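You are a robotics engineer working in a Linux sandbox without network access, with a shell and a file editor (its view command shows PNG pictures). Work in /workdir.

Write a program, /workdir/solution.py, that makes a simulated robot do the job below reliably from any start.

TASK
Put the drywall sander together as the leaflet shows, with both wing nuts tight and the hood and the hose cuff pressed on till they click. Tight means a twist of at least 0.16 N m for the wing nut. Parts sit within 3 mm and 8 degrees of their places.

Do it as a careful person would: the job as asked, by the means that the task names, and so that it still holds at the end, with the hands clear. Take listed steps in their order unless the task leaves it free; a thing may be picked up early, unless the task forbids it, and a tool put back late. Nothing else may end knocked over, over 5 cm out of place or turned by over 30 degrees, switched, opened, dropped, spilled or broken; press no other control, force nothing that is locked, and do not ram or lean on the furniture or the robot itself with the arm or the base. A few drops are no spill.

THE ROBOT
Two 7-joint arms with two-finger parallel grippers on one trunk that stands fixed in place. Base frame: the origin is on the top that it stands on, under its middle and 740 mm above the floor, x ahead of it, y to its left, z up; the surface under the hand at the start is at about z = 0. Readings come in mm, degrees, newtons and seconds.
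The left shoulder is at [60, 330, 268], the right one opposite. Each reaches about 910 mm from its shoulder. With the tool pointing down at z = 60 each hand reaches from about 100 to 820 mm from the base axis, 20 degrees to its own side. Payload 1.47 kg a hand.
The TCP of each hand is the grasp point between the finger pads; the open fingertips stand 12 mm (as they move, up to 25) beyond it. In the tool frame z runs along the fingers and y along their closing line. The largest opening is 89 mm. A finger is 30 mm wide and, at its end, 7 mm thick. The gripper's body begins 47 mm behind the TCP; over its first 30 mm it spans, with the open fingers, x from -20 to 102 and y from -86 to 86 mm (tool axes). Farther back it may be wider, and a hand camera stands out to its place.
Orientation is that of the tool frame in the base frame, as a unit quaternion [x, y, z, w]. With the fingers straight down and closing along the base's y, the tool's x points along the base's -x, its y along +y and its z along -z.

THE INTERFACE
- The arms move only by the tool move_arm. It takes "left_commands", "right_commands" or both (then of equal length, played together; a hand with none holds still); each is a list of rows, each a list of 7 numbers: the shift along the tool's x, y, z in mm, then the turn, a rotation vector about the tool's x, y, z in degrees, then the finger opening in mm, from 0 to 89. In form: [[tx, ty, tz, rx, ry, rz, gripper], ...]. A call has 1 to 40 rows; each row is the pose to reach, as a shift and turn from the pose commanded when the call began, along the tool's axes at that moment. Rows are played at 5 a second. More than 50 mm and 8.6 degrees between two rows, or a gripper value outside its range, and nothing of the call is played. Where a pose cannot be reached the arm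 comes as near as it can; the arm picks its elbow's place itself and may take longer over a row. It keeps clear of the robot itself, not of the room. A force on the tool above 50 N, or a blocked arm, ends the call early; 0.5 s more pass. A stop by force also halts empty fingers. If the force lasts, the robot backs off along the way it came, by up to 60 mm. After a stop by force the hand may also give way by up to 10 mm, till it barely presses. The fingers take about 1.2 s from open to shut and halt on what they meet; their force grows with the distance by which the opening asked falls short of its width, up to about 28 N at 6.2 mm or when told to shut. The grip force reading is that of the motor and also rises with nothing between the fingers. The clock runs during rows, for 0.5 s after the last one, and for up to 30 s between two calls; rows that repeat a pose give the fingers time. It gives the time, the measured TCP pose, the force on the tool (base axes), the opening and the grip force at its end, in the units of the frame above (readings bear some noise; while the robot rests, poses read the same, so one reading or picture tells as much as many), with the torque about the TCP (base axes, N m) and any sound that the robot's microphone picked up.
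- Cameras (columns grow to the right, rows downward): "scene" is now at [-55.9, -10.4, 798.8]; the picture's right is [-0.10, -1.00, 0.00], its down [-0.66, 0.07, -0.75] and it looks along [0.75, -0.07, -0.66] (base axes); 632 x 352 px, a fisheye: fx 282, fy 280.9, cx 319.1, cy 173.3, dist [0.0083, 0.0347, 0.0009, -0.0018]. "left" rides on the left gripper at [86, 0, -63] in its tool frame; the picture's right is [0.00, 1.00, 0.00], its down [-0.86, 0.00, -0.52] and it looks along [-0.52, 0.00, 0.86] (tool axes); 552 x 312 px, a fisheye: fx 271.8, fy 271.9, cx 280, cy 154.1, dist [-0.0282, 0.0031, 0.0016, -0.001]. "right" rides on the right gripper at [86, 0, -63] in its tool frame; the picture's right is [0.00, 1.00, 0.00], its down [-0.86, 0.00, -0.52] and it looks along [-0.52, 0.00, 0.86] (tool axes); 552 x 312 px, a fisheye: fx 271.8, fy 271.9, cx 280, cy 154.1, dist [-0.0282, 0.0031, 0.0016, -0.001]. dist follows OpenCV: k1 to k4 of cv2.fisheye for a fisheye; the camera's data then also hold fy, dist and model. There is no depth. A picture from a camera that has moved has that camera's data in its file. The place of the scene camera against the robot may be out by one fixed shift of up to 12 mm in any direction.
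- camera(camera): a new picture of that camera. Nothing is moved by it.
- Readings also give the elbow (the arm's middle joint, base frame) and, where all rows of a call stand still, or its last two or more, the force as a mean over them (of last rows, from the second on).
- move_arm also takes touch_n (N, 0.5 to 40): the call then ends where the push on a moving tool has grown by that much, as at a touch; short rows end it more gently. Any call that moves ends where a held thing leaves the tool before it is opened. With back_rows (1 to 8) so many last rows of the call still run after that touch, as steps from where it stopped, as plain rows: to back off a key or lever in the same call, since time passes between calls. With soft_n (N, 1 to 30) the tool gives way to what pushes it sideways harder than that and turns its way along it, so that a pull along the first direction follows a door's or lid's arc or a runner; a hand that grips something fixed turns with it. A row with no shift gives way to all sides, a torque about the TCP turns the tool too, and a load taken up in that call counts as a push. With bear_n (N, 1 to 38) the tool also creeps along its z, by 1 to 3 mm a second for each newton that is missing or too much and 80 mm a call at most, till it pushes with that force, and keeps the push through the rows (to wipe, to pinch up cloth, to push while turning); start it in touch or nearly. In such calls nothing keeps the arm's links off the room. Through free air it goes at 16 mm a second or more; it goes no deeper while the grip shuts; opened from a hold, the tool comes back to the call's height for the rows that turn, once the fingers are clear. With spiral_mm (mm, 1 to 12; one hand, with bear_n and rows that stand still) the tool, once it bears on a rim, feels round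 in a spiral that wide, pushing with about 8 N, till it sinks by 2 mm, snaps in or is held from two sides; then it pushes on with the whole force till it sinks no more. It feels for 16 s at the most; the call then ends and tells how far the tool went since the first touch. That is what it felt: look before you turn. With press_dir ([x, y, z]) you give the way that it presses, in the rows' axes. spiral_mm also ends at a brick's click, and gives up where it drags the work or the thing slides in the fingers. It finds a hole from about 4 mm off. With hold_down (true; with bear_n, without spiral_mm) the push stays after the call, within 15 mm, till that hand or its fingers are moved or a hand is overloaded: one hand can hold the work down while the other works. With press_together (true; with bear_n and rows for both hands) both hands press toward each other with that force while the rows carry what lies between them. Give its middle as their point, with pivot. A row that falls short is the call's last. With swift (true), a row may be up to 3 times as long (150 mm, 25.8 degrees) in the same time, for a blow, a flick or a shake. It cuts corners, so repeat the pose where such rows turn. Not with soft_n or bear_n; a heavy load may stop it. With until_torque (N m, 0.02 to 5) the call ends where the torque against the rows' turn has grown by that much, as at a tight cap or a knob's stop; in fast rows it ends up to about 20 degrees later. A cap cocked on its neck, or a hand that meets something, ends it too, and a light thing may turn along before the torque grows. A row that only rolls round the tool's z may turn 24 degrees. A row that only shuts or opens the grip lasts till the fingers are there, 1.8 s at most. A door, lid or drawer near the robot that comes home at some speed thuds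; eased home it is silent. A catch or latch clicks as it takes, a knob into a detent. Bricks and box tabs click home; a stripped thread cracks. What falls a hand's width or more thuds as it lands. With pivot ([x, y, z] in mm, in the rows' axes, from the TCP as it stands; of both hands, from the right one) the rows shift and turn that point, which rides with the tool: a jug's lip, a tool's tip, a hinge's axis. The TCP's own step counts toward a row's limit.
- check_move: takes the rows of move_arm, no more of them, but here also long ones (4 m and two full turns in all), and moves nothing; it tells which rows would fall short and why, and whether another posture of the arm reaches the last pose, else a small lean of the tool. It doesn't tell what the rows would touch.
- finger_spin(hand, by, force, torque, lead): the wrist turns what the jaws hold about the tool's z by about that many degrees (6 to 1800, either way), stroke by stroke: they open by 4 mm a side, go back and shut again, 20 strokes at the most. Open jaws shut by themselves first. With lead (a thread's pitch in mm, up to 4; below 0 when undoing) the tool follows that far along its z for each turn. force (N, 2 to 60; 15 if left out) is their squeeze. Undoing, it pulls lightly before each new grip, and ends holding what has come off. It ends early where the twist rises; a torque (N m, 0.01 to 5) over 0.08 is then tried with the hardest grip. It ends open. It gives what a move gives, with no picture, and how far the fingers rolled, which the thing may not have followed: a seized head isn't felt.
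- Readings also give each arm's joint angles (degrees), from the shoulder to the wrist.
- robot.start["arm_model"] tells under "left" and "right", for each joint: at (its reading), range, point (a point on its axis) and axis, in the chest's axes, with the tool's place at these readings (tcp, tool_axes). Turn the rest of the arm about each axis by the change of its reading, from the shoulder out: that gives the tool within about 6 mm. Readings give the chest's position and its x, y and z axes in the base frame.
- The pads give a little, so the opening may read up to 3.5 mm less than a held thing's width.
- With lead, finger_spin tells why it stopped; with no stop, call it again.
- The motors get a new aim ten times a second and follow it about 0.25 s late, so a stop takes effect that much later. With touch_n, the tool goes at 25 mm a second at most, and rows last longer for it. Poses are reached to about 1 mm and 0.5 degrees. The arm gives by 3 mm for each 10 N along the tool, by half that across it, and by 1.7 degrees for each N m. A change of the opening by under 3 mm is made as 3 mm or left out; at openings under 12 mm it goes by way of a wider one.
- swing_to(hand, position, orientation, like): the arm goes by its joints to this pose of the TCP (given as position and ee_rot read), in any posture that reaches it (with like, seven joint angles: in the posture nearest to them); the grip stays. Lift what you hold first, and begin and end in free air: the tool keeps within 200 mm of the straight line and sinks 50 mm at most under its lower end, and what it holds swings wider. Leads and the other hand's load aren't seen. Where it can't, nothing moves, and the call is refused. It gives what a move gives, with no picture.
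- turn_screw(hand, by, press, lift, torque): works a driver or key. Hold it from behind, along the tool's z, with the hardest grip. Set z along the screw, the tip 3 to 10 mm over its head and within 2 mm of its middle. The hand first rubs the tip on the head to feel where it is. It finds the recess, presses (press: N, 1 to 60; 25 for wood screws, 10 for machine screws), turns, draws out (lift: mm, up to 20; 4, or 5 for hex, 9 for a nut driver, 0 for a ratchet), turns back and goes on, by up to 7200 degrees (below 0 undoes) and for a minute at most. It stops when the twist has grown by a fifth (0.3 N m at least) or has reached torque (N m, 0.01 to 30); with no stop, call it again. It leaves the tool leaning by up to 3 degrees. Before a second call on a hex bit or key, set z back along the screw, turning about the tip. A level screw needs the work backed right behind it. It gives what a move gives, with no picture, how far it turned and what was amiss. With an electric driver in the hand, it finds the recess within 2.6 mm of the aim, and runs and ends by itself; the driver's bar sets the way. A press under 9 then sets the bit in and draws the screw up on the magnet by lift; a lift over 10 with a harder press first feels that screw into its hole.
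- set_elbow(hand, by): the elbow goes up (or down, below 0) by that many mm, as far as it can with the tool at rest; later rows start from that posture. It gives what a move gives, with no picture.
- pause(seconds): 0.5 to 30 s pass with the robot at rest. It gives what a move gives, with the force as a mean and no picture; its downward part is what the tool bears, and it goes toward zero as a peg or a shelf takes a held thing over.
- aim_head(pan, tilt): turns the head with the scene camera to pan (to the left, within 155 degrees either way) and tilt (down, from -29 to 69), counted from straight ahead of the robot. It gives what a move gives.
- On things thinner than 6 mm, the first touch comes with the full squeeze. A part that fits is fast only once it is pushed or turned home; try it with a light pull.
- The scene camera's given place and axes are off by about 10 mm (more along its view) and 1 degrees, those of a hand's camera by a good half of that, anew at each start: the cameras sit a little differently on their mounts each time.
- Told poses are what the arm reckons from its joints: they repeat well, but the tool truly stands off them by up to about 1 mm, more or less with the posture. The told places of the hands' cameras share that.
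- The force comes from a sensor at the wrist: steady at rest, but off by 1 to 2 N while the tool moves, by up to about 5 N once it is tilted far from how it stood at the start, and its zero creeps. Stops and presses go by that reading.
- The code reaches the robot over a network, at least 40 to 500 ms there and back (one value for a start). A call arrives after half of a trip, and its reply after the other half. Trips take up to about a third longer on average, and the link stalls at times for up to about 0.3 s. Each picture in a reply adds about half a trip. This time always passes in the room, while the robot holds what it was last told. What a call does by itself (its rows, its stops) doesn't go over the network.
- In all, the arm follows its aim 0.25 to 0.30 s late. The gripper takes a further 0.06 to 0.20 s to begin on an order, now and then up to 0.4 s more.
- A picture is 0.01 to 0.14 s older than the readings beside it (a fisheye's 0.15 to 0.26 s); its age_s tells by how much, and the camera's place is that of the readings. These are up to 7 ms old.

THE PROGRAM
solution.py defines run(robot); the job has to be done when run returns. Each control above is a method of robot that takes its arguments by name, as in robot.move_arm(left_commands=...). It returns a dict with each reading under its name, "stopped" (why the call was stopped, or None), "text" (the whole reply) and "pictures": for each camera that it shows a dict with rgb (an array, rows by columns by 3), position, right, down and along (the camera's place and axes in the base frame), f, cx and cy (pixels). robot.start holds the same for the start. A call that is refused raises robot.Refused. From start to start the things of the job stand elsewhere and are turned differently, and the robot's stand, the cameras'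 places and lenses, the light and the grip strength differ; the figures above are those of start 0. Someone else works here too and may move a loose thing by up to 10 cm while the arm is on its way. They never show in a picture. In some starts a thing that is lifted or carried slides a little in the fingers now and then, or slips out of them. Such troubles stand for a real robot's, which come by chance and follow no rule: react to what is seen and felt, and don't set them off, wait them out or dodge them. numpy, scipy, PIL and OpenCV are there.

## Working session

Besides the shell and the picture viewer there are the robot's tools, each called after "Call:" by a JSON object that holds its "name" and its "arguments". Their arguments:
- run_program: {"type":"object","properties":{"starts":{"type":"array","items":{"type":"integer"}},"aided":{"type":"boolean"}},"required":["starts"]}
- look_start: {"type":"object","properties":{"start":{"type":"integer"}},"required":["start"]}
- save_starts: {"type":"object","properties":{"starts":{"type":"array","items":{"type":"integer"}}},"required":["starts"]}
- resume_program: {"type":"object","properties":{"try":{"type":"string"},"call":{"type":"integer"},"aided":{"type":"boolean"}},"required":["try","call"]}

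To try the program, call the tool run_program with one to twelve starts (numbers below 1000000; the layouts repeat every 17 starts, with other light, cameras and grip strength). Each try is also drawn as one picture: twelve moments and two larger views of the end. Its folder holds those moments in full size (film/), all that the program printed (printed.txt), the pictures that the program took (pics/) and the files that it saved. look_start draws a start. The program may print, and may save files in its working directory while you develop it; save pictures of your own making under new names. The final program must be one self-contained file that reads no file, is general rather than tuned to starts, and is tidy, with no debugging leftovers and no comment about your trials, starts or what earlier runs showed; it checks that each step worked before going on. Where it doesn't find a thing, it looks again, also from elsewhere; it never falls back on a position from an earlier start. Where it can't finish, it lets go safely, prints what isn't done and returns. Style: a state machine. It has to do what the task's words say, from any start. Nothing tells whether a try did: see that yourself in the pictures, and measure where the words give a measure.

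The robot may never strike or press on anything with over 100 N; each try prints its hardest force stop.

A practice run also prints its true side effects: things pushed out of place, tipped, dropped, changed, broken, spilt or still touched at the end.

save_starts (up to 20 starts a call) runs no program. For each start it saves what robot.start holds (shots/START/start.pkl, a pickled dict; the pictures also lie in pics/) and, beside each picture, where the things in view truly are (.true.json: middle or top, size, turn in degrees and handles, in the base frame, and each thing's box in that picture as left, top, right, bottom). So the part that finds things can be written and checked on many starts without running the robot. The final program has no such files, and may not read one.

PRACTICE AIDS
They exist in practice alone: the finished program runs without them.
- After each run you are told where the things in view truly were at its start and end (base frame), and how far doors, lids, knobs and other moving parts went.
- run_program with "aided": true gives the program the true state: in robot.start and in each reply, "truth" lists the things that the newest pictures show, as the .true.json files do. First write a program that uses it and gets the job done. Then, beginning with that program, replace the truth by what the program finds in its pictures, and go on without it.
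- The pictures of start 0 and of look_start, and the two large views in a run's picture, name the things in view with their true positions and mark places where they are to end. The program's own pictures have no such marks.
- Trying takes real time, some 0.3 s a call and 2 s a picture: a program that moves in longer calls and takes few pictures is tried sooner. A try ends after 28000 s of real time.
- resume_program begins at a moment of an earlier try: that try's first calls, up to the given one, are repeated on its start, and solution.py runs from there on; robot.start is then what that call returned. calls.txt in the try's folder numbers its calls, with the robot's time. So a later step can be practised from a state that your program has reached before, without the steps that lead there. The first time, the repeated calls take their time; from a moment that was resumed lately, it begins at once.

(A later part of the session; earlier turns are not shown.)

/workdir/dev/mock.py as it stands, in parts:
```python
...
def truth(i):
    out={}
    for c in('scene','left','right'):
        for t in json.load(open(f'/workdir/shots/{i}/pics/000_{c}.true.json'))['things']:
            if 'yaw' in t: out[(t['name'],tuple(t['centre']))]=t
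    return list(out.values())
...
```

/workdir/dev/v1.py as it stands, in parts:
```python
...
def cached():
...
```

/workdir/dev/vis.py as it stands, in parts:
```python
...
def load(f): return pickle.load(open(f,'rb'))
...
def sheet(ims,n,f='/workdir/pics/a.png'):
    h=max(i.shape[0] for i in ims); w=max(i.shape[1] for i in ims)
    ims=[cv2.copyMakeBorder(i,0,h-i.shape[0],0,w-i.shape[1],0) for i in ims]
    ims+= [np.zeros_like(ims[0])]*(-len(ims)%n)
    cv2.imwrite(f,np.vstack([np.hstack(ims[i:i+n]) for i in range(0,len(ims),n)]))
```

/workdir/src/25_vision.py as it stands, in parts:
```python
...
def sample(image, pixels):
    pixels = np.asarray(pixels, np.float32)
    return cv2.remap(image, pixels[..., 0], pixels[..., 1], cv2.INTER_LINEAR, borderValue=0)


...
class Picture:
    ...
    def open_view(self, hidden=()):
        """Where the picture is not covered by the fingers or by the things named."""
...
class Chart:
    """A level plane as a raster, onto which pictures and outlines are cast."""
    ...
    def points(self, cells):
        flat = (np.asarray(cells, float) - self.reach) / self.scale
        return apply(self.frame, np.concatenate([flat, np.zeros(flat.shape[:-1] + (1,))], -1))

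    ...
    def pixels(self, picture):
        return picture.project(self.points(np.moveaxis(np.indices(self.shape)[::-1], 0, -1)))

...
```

View /workdir/start0/pics/000_scene.png

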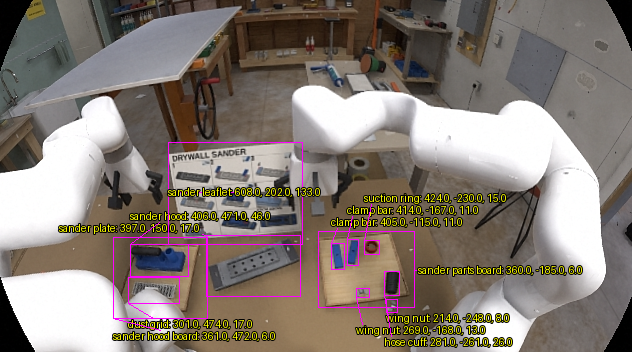

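```bash
cd /workdir && cat runs/036_start0/calls.txt | tail -40 | cut -c1-400; ls runs/036_start0 runs/008* runs/009* | head -80
```

```text
389 583.7 s move_arm
390 585.8 s swing_to
391 585.9 s check_move
392 587.2 s move_arm
393 588.7 s move_arm
394 590.2 s move_arm
395 592.2 s move_arm
396 593.9 s move_arm
397 594.0 s camera
398 594.4 s check_move
399 600.5 s move_arm
400 601.7 s move_arm
401 601.9 s camera
402 609.3 s move_arm
403 609.5 s camera
404 610.9 s move_arm
405 612.3 s move_arm
406 612.5 s camera
407 612.9 s check_move
408 616.6 s move_arm
409 616.7 s camera
410 617.1 s check_move
411 619.8 s move_arm
412 619.9 s camera
413 623.1 s move_arm
414 624.4 s move_arm
415 627.1 s swing_to
416 628.8 s swing_to
417 628.9 s check_move
418 630.2 s move_arm
419 631.7 s move_arm
420 633.5 s move_arm
421 635.6 s move_arm
422 637.2 s move_arm
423 637.4 s camera
424 639.0 s move_arm
425 640.4 s move_arm
426 641.9 s swing_to
427 643.5 s swing_to
428 645.2 s swing_to
runs/008_start0:
calls.txt
data.pkl
film
film.png
pics
printed.txt
solution.py

runs/008_start16:
calls.txt
data.pkl
film
film.png
pics
printed.txt
solution.py

runs/009_start12:
calls.txt
data.pkl
film
film.png
pics
printed.txt
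solution.py

runs/009_start14:
calls.txt
film
film.png
pics
printed.txt
solution.py

runs/009_start2:
calls.txt
data.pkl
film
film.png
pics
printed.txt
solution.py

runs/009_start3:
calls.txt
data.pkl
film
film.png
pics
printed.txt
solution.py

runs/009_start7:
calls.txt
data.pkl
film
film.png
pics
printed.txt
solution.py

runs/009_start8:
calls.txt
data.pkl
film
film.png
pics
printed.txt
solution.py

runs/036_start0:
calls.txt
data.pkl
film
film.png
pics
printed.txt
solution.py
```

View /workdir/runs/036_start0/film.png

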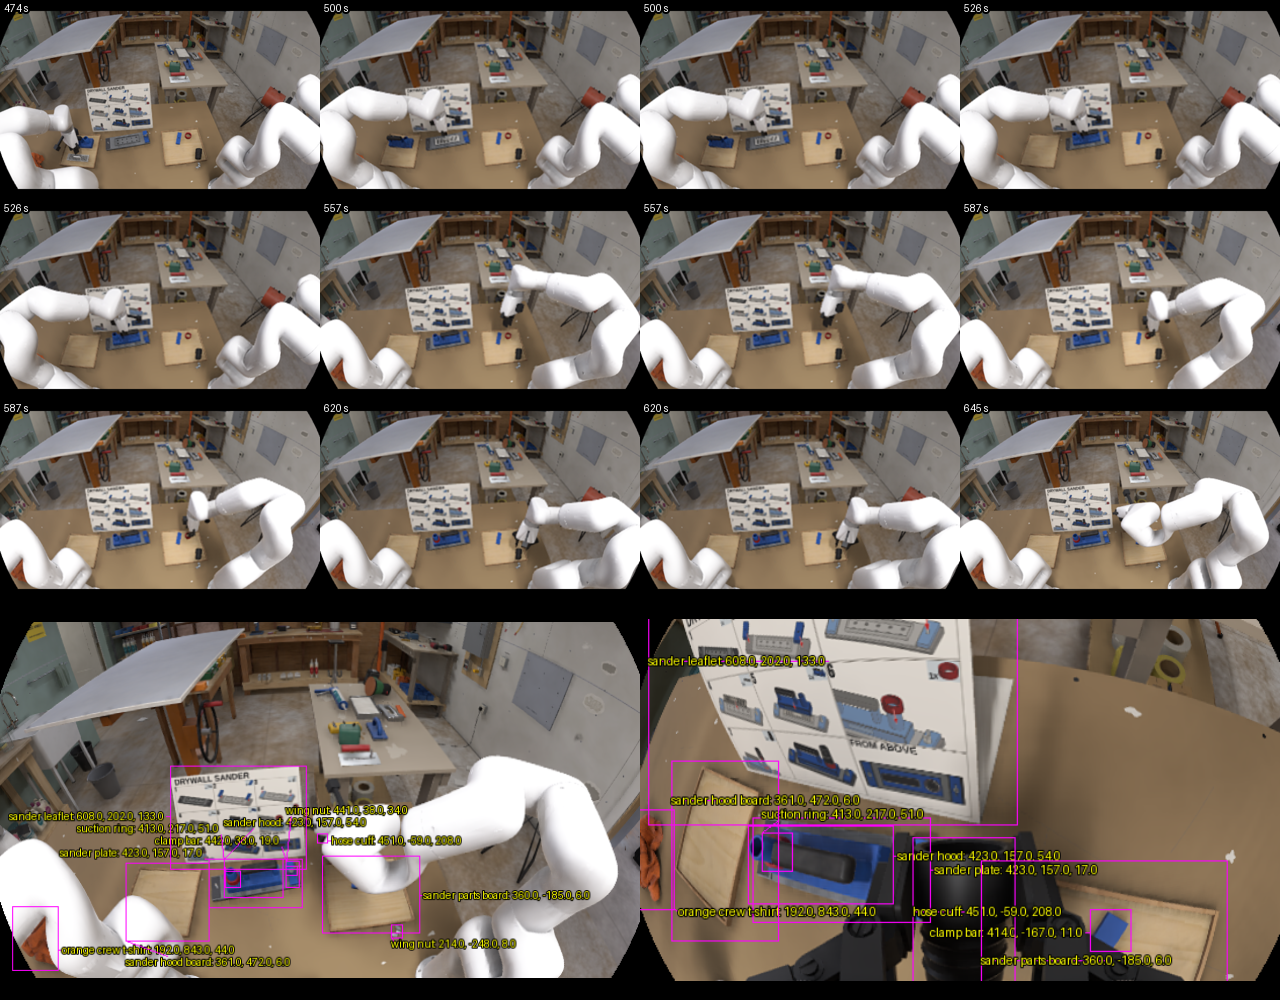

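```bash
cd /workdir && python3 -c "
import pickle,numpy as np
np.set_printoptions(precision=2,suppress=True,linewidth=200)
st=pickle.load(open('shots/0/start.pkl','rb'))
for h in ('left','right'):
    m=st['arm_model'][h]
    for k,v in m.items(): print(h,k,np.array(v).tolist())
print(st.keys()); print(st['text'][:1500])
"; grep -h "note\|check" runs/0[123]*/printed.txt | cut -c1-260 | sort | uniq -c | sort -rn | head -30
```

```text
left at [-50.04, -26.51, 31.55, 125.42, 13.82, 77.98, 155.86]
left range [[-175.0, 175.0], [-116.0, 118.0], [-175.0, 175.0], [-3.0, 181.0], [-175.0, 175.0], [-95.0, 178.0], [-175.0, 175.0]]
left point [[60.0, 330.0, 0.0], [60.0, 330.0, 0.0], [-24.0, 229.8, 262.2], [22.8, 242.8, 282.2], [350.2, 369.6, 284.3], [350.2, 369.6, 284.3], [419.5, 400.7, 187.3]]
left axis [[0.0, 0.0, -1.0], [-0.7665, 0.6422, 0.0], [0.2867, 0.3421, -0.8949], [-0.3524, 0.9062, 0.2335], [-0.8921, -0.4007, 0.2086], [-0.4098, 0.9122, 0.0], [0.0003, 0.0002, 1.0]]
left slides [False, False, False, False, False, False, False]
left tcp [419.5, 400.7, 37.5]
left tool_axes [[-1.0, -0.0008, 0.0003], [-0.0008, 1.0, -0.0002], [-0.0003, -0.0002, -1.0]]
right at [36.73, -7.77, 4.27, 114.92, 0.58, 72.81, -139.15]
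right range [[-175.0, 175.0], [-116.0, 118.0], [-175.0, 175.0], [-3.0, 181.0], [-175.0, 175.0], [-95.0, 178.0], [-175.0, 175.0]]
right point [[60.0, -330.0, 0.0], [60.0, -330.0, 0.0], [28.3, -353.7, 290.3], [67.5, -319.5, 297.4], [332.1, -90.2, 270.4], [332.1, -90.2, 270.4], [389.7, -40.6, 173.4]]
right axis [[0.0, 0.0, 1.0], [-0.598, 0.8015, 0.0], [-0.1083, -0.0808, 0.9908], [-0.6555, 0.7552, -0.0101], [0.7235, 0.6241, -0.2951], [-0.6532, 0.7571, -0.0004], [0.0006, -0.0001, -1.0]]
right slides [False, False, False, False, False, False, False]
right tcp [389.8, -40.6, 23.6]
right tool_axes [[-1.0, 0.0012, -0.0006], [0.0012, 1.0, -0.0001], [0.0006, -0.0001, -1.0]]
dict_keys(['stopped', 'text', 'time_s', 'left_position', 'left_ee_rot', 'left_contact_force', 'left_ft_torque', 'left_grip_width', 'left_grasp_force', 'left_joint angles', 'left_elbow', 'right_position', 'right_ee_rot', 'right_contact_force', 'right_ft_torque', 'right_grip_width', 'right_grasp_force', 'right_joint angles', 'right_elbow', 'chest position', 'chest axes', 'head pan, tilt', 'pictures', 'arm_model'])
time_s: 0.0
left_position: [419.5, 400.6, 305.5]
left_ee_rot: [0.0, 1.0, 0.0, 0.0]
left_contact_force: [0.0, 0.0, 0.0]
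left_ft_torque: [0.0, 0.0, 0.0]
left_grip_width: 88.8
left_grasp_force: 0.1
left_joint angles: [-50.0, -26.5, 31.6, 125.4, 13.8, 78.0, 155.9]
left_elbow: [23.0, 243.1, 550.2]
right_position: [390.1, -40.5, 291.6]
right_ee_rot: [0.001, 1.0, 0.0, 0.0]
right_contact_force: [0.0, 0.0, 0.0]
right_ft_torque: [0.0, 0.0, 0.0]
right_grip_width: 88.8
right_grasp_force: 0.0
right_joint angles: [36.7, -7.8, 4.3, 114.9, 0.6, 72.8, -139.1]
right_elbow: [66.8, -320.0, 565.0]
chest position: [0.1, -0.1, 268.2]
chest axes: [[1.0, 0.0, 0.0], [0.0, 1.0, 0.0], [0.0, 0.0, 1.0]]
head pan, tilt: [-5.7, 41.2]
     18 note it found no way there; nothing moved
      1 note the left arm did not arrive: it fell short
      1    check right hand would fall short: row 18, 19, 20, 21, 22, 23, 24, 25, 26, 27, 28 (row 18: the arm would meet the robot's body; short by 1.0 mm and 55.0 degrees; another posture of the arm reaches the last pose) [ -56. -201.   23.    0.   -0.  -42.    0.]
      1    check right hand would fall short: row 18, 19, 20, 21, 22, 23, 24, 25, 26, 27 (row 18: the arm would meet the robot's body; short by 2.0 mm and 47.0 degrees; another posture of the arm reaches the last pose) [ -56. -201.   23.    0.   -0.  -42.    0.]
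```

```bash
cd /workdir && cat dev/ds.py dev/v1.py dev/collect.py; python3 - <<'E'
import sys; sys.path.insert(0,'dev')
from mock import truth
for i in range(17):
    T=truth(i)
    print(i,' | '.join(f"{t['name'].replace('sander ','')} {[int(v) for v in t['centre']]} {t['yaw']:.0f}/{t['tilt']}" for t in T if any(k in t['name'] for k in('board','leaflet','plate'))), [ (t['name'],t['centre']) for t in T if not any(k in t['name'] for k in('sander','nut','bar','ring','cuff','grid'))])
E
grep -h "clamp bar" runs/03[2-6]*/printed.txt | tail -5
```

```text
import sys,glob,pickle,types,numpy as np,cv2
S=types.ModuleType('S')
exec(''.join(open(f).read() for f in sorted(glob.glob('/workdir/src/*.py'))),S.__dict__)
globals().update({k:v for k,v in S.__dict__.items() if not k.startswith('__')})
from vis import sheet
np.set_printoptions(precision=2,suppress=True,linewidth=200)
NAMES={'sander plate':PLATE,'clamp bar':BAR,'wing nut':NUT,'dust grid':GRID,'sander hood':HOOD,'suction ring':RING,'hose cuff':CUFF,'sander hood board':BOARD,'sander parts board':BOARD}
RUNS=sorted(glob.glob('/workdir/runs/00[89]_*/data.pkl'))
class FA:
    def __init__(s,n): s.name=n; s.mount=np.eye(4); s.calibrated=False
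def dataset(f,cal=True):
    d=pickle.load(open(f,'rb')); arms={n:FA(n) for n in('left','right')}; P=[]
    for p in d['pics']:
        a=arms[p['arm']]; a.tool=p['tool']; a.width=p['width']; q=Picture(p,a); q.tag=p['tag']; P.append(q)
    T=[t for t in d['truth'] if t['name'] in NAMES or t['name']=='sander leaflet']
    t=[t for t in T if t['name']=='sander plate'][0]; plate=shift(*t['centre'][:2])@spin(z=t['yaw'])
    if cal:
        for a in arms.values():
            for _ in range(2):
                r=fit_holes([p for p in P if p.tag in('plate','survey') and p.arm is a],plate,True); a.mount=r[1]; a.calibrated=True; a.plate=r[0]; a.rms=r[2]
    return P,T,arms,plate
def overlay(p,shape,place,out=240,half=None,mask=None):
    c=apply(place,shape.middle); u=p.project(c); r=half or 1.25*shape.radius*272/np.linalg.norm(c-p.eye)+4; k=out/2/r
    M=np.array([[k,0,out/2-k*u[0]],[0,k,out/2-k*u[1]]])
    src=p.rgb[...,::-1] if mask is None else np.repeat(p.masks[mask][...,None]*200,3,2)
    im=np.clip(cv2.warpAffine(src,M,(out,out),flags=cv2.INTER_CUBIC),0,255).astype(np.uint8)
    for s in shape.solids:
        for q in p.project(apply(place,contour([s],place,p,shape.radius/25)[0]))@M[:,:2].T+M[:,2]: im[min(max(int(q[1]),0),out-1),min(max(int(q[0]),0),out-1)]=(0,255,0)
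    return im
def pairs(P,T):
    Q=[p for p in P if p.tag not in('plate','survey')]
    for a,b in zip(Q[::2],Q[1::2]):
        shape=[s for s in NAMES.values() if s.name==a.tag][0]
        c=a.camera()
        t=min([t for t in T if NAMES.get(t['name']) is shape],key=lambda t:angle_between(np.array(t['centre'])-c[:3,3],c[:3,2]))
        yield shape,t,[a,b]
def fitall(shape,t,pp,reach=20):
    looks=[(p,p.open_view()) for p in pp]
    ground=0 if shape is NUT and t['centre'][2]<11 else 6
    H=search(shape,t['centre'],reach,ground,looks)
    sp=[20,20,2,8,8,15]
    R=[refine(shape,h[1],looks,sp) for h in H[:3]]
    return max(R,key=lambda r:r.match),H[0][0]
import sys; sys.path.insert(0,'/workdir/dev')
from ds import *
import os,pickle
def cached():
    out=[]
    cal=pickle.load(open('/tmp/cal.pkl','rb')) if os.path.exists('/tmp/cal.pkl') else {}
    for f in RUNS:
        P,T,arms,plate=dataset(f,cal=f not in cal)
        if f in cal:
            for n,a in arms.items(): a.mount,a.plate=cal[f][n]; a.calibrated=True
        cal[f]={n:(a.mount,a.plate) for n,a in arms.items()}
        yield f,P,T,arms,plate
    pickle.dump(cal,open('/tmp/cal.pkl','wb'))
def tplace(shape,t):
    turn=spin(z=t['yaw'])
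    return shift(*t['centre'])@turn@shift(*-shape.middle)
if __name__=='__main__':
    ims=[]
    for f,P,T,arms,plate in cached():
        for shape,t,pp in pairs(P,T):
            if shape is HOOD:
                print(f,t['centre'],t['yaw'],t['tilt'])
                for p in pp:
                    pl=tplace(shape,t); c=apply(pl,shape.middle); u=p.project(c); r=0.95*shape.radius*272/np.linalg.norm(c-p.eye)+4; k=190/r
                    M=np.array([[k,0,190-k*u[0]],[0,k,190-k*u[1]]])
                    ims.append(np.clip(cv2.warpAffine(255*(p.rgb[...,::-1]/255)**0.6,M,(380,380),flags=cv2.INTER_CUBIC),0,255).astype(np.uint8))
    sheet(ims,4)
import pickle,time
class Cell:
    def __init__(s,robot):
        s.robot=robot; s.reading=robot.start; s.arms=[Arm(s,'left'),Arm(s,'right')]; s.room=Room([a.chain.shoulder for a in s.arms]); s.n={}
    def call(s,name,**k):
        s.n[name]=s.n.get(name,0)+1
        s.reading=getattr(s.robot,name)(**k); return s.reading
    def note(s,t): print('note',t)
NAMES={'sander plate':PLATE,'clamp bar':BAR,'wing nut':NUT,'dust grid':GRID,'sander hood':HOOD,'suction ring':RING,'hose cuff':CUFF,'sander hood board':BOARD,'sander parts board':BOARD}
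def view(at,yaw,el,d):
    T=tool_pose((0,0,0),yaw,59-el); C=T@CAMERA_ON_TOOL
    return shift(*(np.array(at)-C[:3,2]*d-C[:3,3]))@T
def run(robot):
    c=Cell(robot); L,R=c.arms; pics=[]; truth={}
    def learn(o):
        for t in o['truth']:
            key=(t['name'],tuple(t.get('centre',())))
            if key in truth: continue
            truth[key]=t
            if t['name'] in NAMES:
                s=NAMES[t['name']]; c.room.things.append(Thing(s,shift(*t['centre'])@spin(z=t['yaw'])@shift(*-s.middle)))
            if t['name']=='sander leaflet': c.room.things.append(Thing(LEAFLET,shift(*t['centre'][:2])@spin(z=t['yaw']+90)@shift(-96)@spin(y=27)))
    learn(robot.start)
    def shot(a,tag,goals):
        try: a.travel_to_any(goals,rest=1)
        except Setback as e: print(tag,e); return
        o=robot.camera(camera=a.name); learn(o)
        pics.append(dict(o['pictures'][a.name],tool=a.tool,tag=tag,arm=a.name,width=a.width,joints=a.joints))
    def near(a,yaws):
        now=tool_angles(a.commanded)[1]; return sorted(yaws,key=lambda y:abs(wrap(y-now)))
    t0=time.time()
    L.park()
    for a in (R,L):
        for y in (40,250,480):
            shot(a,'survey',[view((x,a.side*y,0),yaw,90,400) for x in (280,) for yaw in (0,15,-15,30,-30,180)])
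        P=c.room.all(PLATE)[0]; b=heading(P.middle-a.chain.shoulder)
        for dy,el,d in ((60,80,230),(130,60,170),(230,70,200),(300,55,170)):
            shot(a,'plate',[view(P.middle,b+dy+e,el,d+k) for k in (0,50) for e in (0,15,-15,30,-30)])
        for th in list(c.room.things):
            if th.shape in ((BAR,NUT,RING,CUFF) if a is R else (GRID,HOOD)):
                d=230 if th.shape is HOOD else 170
                shot(a,th.shape.name,[view(th.middle,yaw,el,d+k) for k in (0,60,120) for el in (80,65,50) for yaw in near(a,range(0,360,30))])
                y0=tool_angles(a.commanded)[1]
                shot(a,th.shape.name,[view(th.middle,y0+dy,el,d+k) for k in (0,60,120) for el in (55,70) for dy in (60,-60,90,-90,30,-30,0)])
        a.park()
    pickle.dump(dict(pics=pics,truth=list(truth.values()),start={k:v for k,v in robot.start.items() if k!='pictures'}),open('data.pkl','wb'))
    print(c.n,len(pics),round(time.time()-t0))
0 plate [397, 150, 17] -70/0 | hood board [361, 472, 6] -92/0 | parts board [360, -185, 6] -90/0 | leaflet [608, 202, 133] -88/0 []
1 plate [276, 95, 17] -132/0 | hood board [313, 387, 6] -85/0 | leaflet [569, 93, 133] -87/0 | parts board [308, -229, 6] -89/0 []
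2 plate [271, 117, 17] -170/0 | leaflet [582, 30, 133] -89/0 | hood board [313, 358, 6] -86/0 | parts board [306, -270, 6] -86/0 [('finishing trowel', [820.0, -300.0, 174.0])]
3 plate [292, 183, 17] 69/0 | leaflet [515, 114, 133] -85/0 | hood board [260, 475, 6] -90/0 | parts board [256, -150, 6] -87/0 []
4 plate [253, 145, 17] -160/0 | leaflet [571, 105, 133] -92/0 | parts board [310, -135, 6] -90/0 | hood board [319, 468, 6] -87/0 [('finishing trowel', [820.0, -200.0, 174.0])]
5 plate [385, 167, 17] -58/0 | leaflet [618, 161, 133] -92/0 | hood board [367, 507, 6] -85/0 | parts board [363, -145, 6] -90/0 [('finishing trowel', [870.0, -200.0, 174.0])]
6 plate [255, -156, 17] 126/0 | leaflet [566, 7, 133] -91/0 | hood board [313, 172, 6] -96/0 []
7 plate [222, -103, 17] -89/0 | leaflet [515, -96, 133] -89/0 []
8 plate [233, 83, 17] -166/0 | leaflet [515, 48, 133] -91/0 | parts board [261, -250, 6] -84/0 | hood board [266, 342, 6] -88/0 [('finishing trowel', [770.0, -300.0, 174.0])]
9 plate [260, 81, 17] -110/0 | leaflet [621, 91, 133] -89/0 | parts board [372, -215, 6] -89/0 | hood board [372, 472, 6] -87/0 []
10 plate [277, 172, 17] -142/0 | hood board [321, 514, 6] -87/0 | leaflet [584, 133, 133] -90/0 | parts board [310, -135, 6] -90/0 []
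11 plate [261, 135, 17] -108/0 | leaflet [508, 193, 133] -90/0 | hood board [261, 466, 6] -92/0 | parts board [243, -164, 6] -86/0 [('finishing trowel', [770.0, -200.0, 174.0])]
12 plate [295, 55, 17] -26/0 | leaflet [623, -36, 133] -90/0 | parts board [349, -309, 6] -101/0 | hood board [366, 355, 6] -86/0 []
13 plate [278, 184, 17] 123/0 | leaflet [528, 140, 133] -91/0 | hood board [270, 481, 6] -87/0 | parts board [269, -133, 6] -87/0 []
14 plate [237, 104, 17] -100/0 | leaflet [505, 84, 133] -89/0 | hood board [268, 449, 6] -95/0 | parts board [264, -187, 6] -87/0 [('finishing trowel', [770.0, -250.0, 174.0]), ('laser level', [900.0, -231.0, 180.0])]
15 plate [245, 148, 17] -30/0 | hood board [320, 473, 6] -94/0 | parts board [296, -174, 6] -99/0 | leaflet [571, 163, 133] -90/0 []
16 plate [221, 121, 17] 68/0 | leaflet [505, 78, 133] -87/0 | hood board [267, 443, 6] -85/0 | parts board [257, -191, 6] -88/0 [('finishing trowel', [770.0, -250.0, 174.0])]
```

```bash
cd /workdir && cat dev/vis.py | head -40; export OMP_NUM_THREADS=1; cat > dev/s0.py <<'E'
import sys; sys.path.insert(0,'/workdir/dev')
from v1 import *
ims=[]
for f,P,T,arms,plate in cached():
    if 'start7' in f or 'start2' in f:
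        ims+=[p.rgb[...,::-1].astype(np.uint8) for p in P if p.tag=='survey']
sheet(ims,3)
E
python3 dev/s0.py
```

```text
import numpy as np, cv2, pickle
def project(p,P):
    P=np.asarray(P,float); d=P-p['position']
    x=d@p['right'];y=d@p['down'];z=d@p['along']
    r=np.hypot(x,y)+1e-12; th=np.arctan2(r,z); k=p['dist']; t2=th*th
    td=th*(1+t2*(k[0]+t2*(k[1]+t2*(k[2]+t2*k[3]))))
    return np.stack([p['cx']+p['f']*td*x/r,p['cy']+p['fy']*td*y/r],-1)
def ray(p,uv):
    uv=np.asarray(uv,float); a=(uv[...,0]-p['cx'])/p['f']; b=(uv[...,1]-p['cy'])/p['fy']
    td=np.hypot(a,b)+1e-12; th=td.copy(); k=p['dist']
    for _ in range(8):
        t2=th*th; th=td/(1+t2*(k[0]+t2*(k[1]+t2*(k[2]+t2*k[3]))))
    s=np.sin(th)/td
    return (a*s)[...,None]*p['right']+(b*s)[...,None]*p['down']+np.cos(th)[...,None]*p['along']
def plane(p,o,ex,ey,w,h,s):
    u,v=np.meshgrid((np.arange(int(w*s))+.5)/s-w/2,(np.arange(int(h*s))+.5)/s-h/2)
    uv=project(p,np.array(o)+u[...,None]*np.array(ex)+v[...,None]*np.array(ey)).astype(np.float32)
    return cv2.remap(p['rgb'][...,::-1].copy(),uv[...,0],uv[...,1],cv2.INTER_CUBIC)
def load(f): return pickle.load(open(f,'rb'))
def crop(p,c,half,out=400,name=None):
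    """virtual pinhole view centred on point c, half-width in mm at c"""
    al=np.array(c,float)-p['position']; d=np.linalg.norm(al); al/=d
    ex=p['right']-al*(p['right']@al); ex/=np.linalg.norm(ex); ey=np.cross(al,ex)
    im=plane(p,c,-ex,-ey,2*half,2*half,out/(2*half)+1e-9)
    if name: cv2.putText(im,name,(3,14),0,.5,(0,255,255),1)
    return im
def sheet(ims,n,f='/workdir/pics/a.png'):
    h=max(i.shape[0] for i in ims); w=max(i.shape[1] for i in ims)
    ims=[cv2.copyMakeBorder(i,0,h-i.shape[0],0,w-i.shape[1],0) for i in ims]
    ims+= [np.zeros_like(ims[0])]*(-len(ims)%n)
    cv2.imwrite(f,np.vstack([np.hstack(ims[i:i+n]) for i in range(0,len(ims),n)]))
```

View /workdir/pics/a.png

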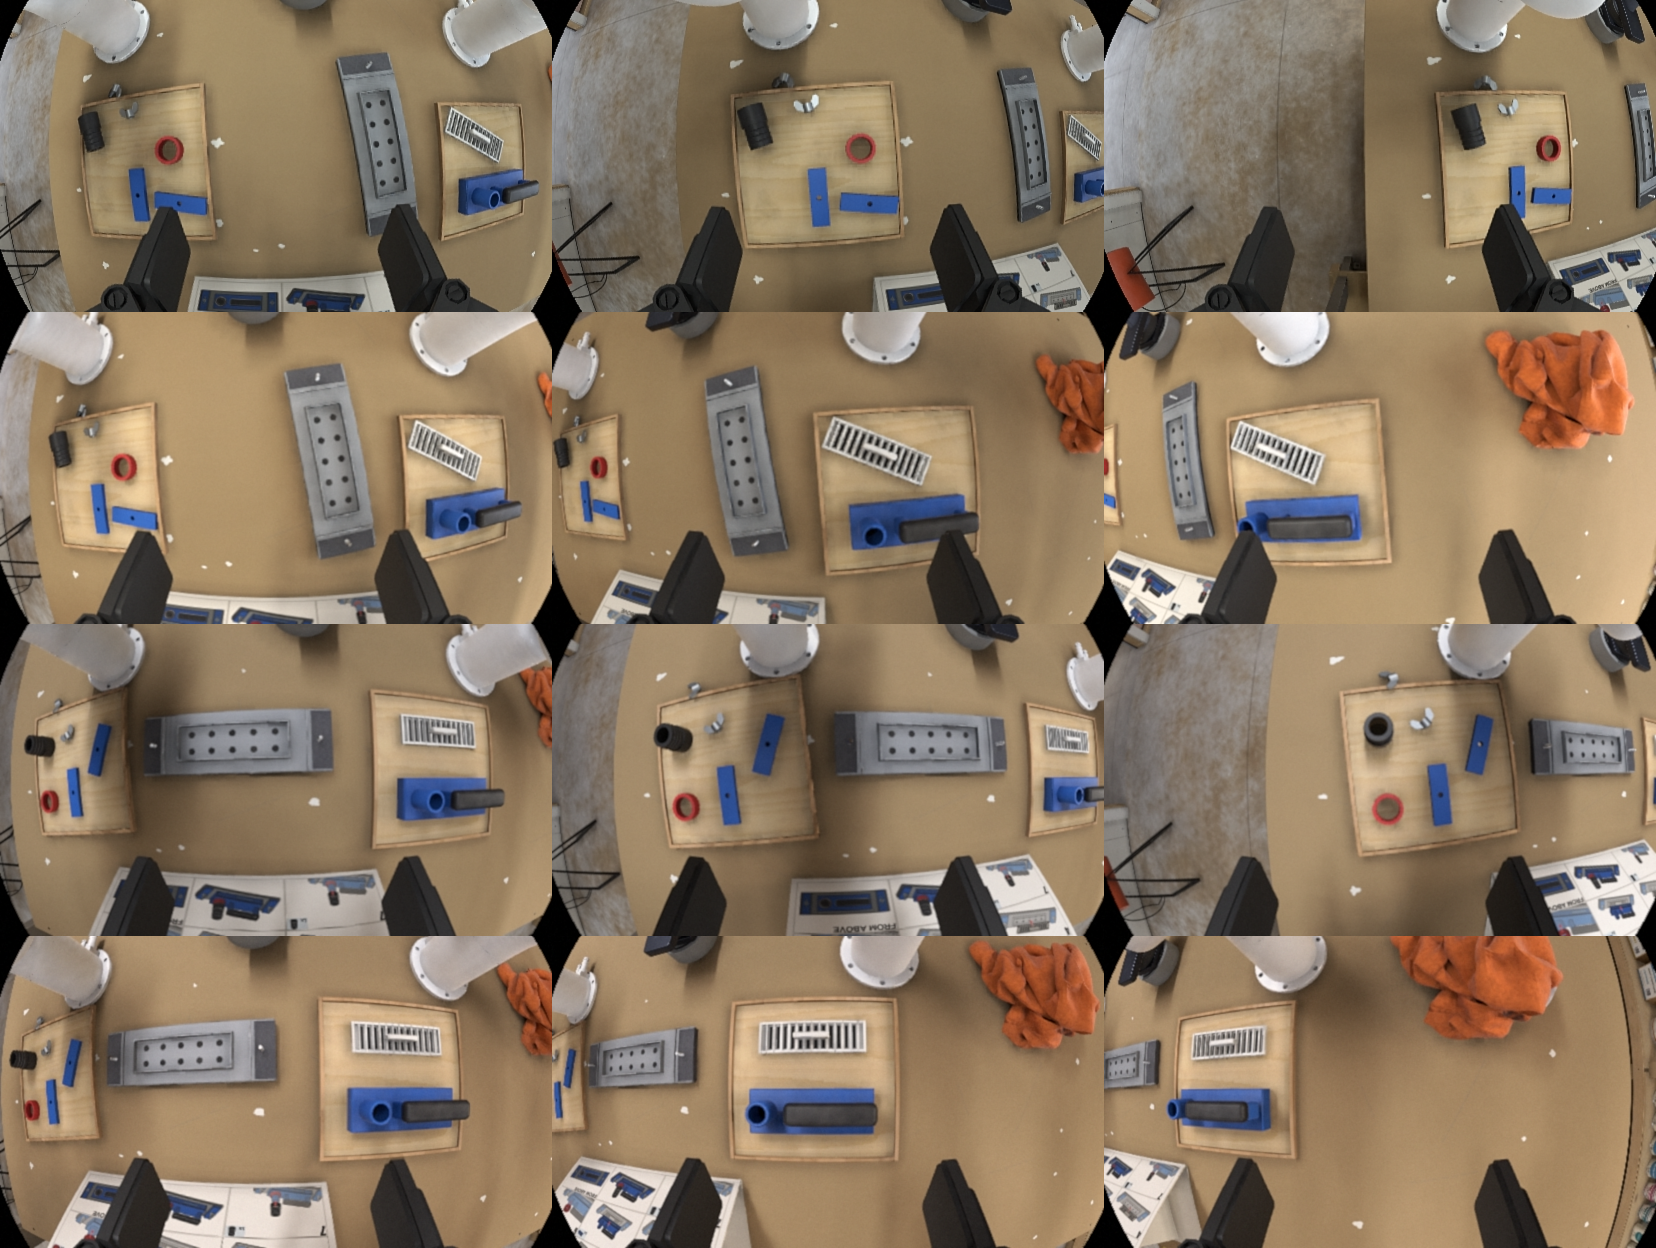

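```bash
cd /workdir && export OMP_NUM_THREADS=1; cat > dev/s1.py <<'E'
import sys; sys.path.insert(0,'/workdir/dev')
from v1 import *
ims=[]
for f,P,T,arms,plate in cached():
    if not any(k in f for k in('start7','start3','start12')): continue
    ch=Chart((330,0,6),(300,700),0.9)
    pts=ch.points(np.moveaxis(np.indices(ch.shape)[::-1],0,-1))
    acc=np.zeros(ch.shape+(3,)); W=np.zeros(ch.shape)+1e-9
    for p in P:
        if p.tag!='survey': continue
        px=ch.pixels(p); d=p.eye-pts; w=(d[...,2]/np.linalg.norm(d,axis=-1))**12*sample(p.open_view(),px)
        r,g,b=np.moveaxis(np.log(cv2.GaussianBlur(p.rgb,(0,0),.7)+6),2,0)
        red=(r-g); red-=np.median(red); wm=r-b; wm-=np.median(wm)
        acc+=w[...,None]*np.stack([sample(x.astype(np.float32),px) for x in (p.light,red,wm)],-1); W+=w
    a=acc/W[...,None]
    ims.append(np.hstack([np.clip(128+k*a[...,i],0,255).astype(np.uint8).T[::-1,::-1] for i,k in ((0,250),(1,900))]))
cv2.imwrite('pics/a.png',cv2.resize(np.vstack(ims),None,fx=.7,fy=.7,interpolation=cv2.INTER_AREA))
E
python3 dev/s1.py
```

```text
(no output)
```

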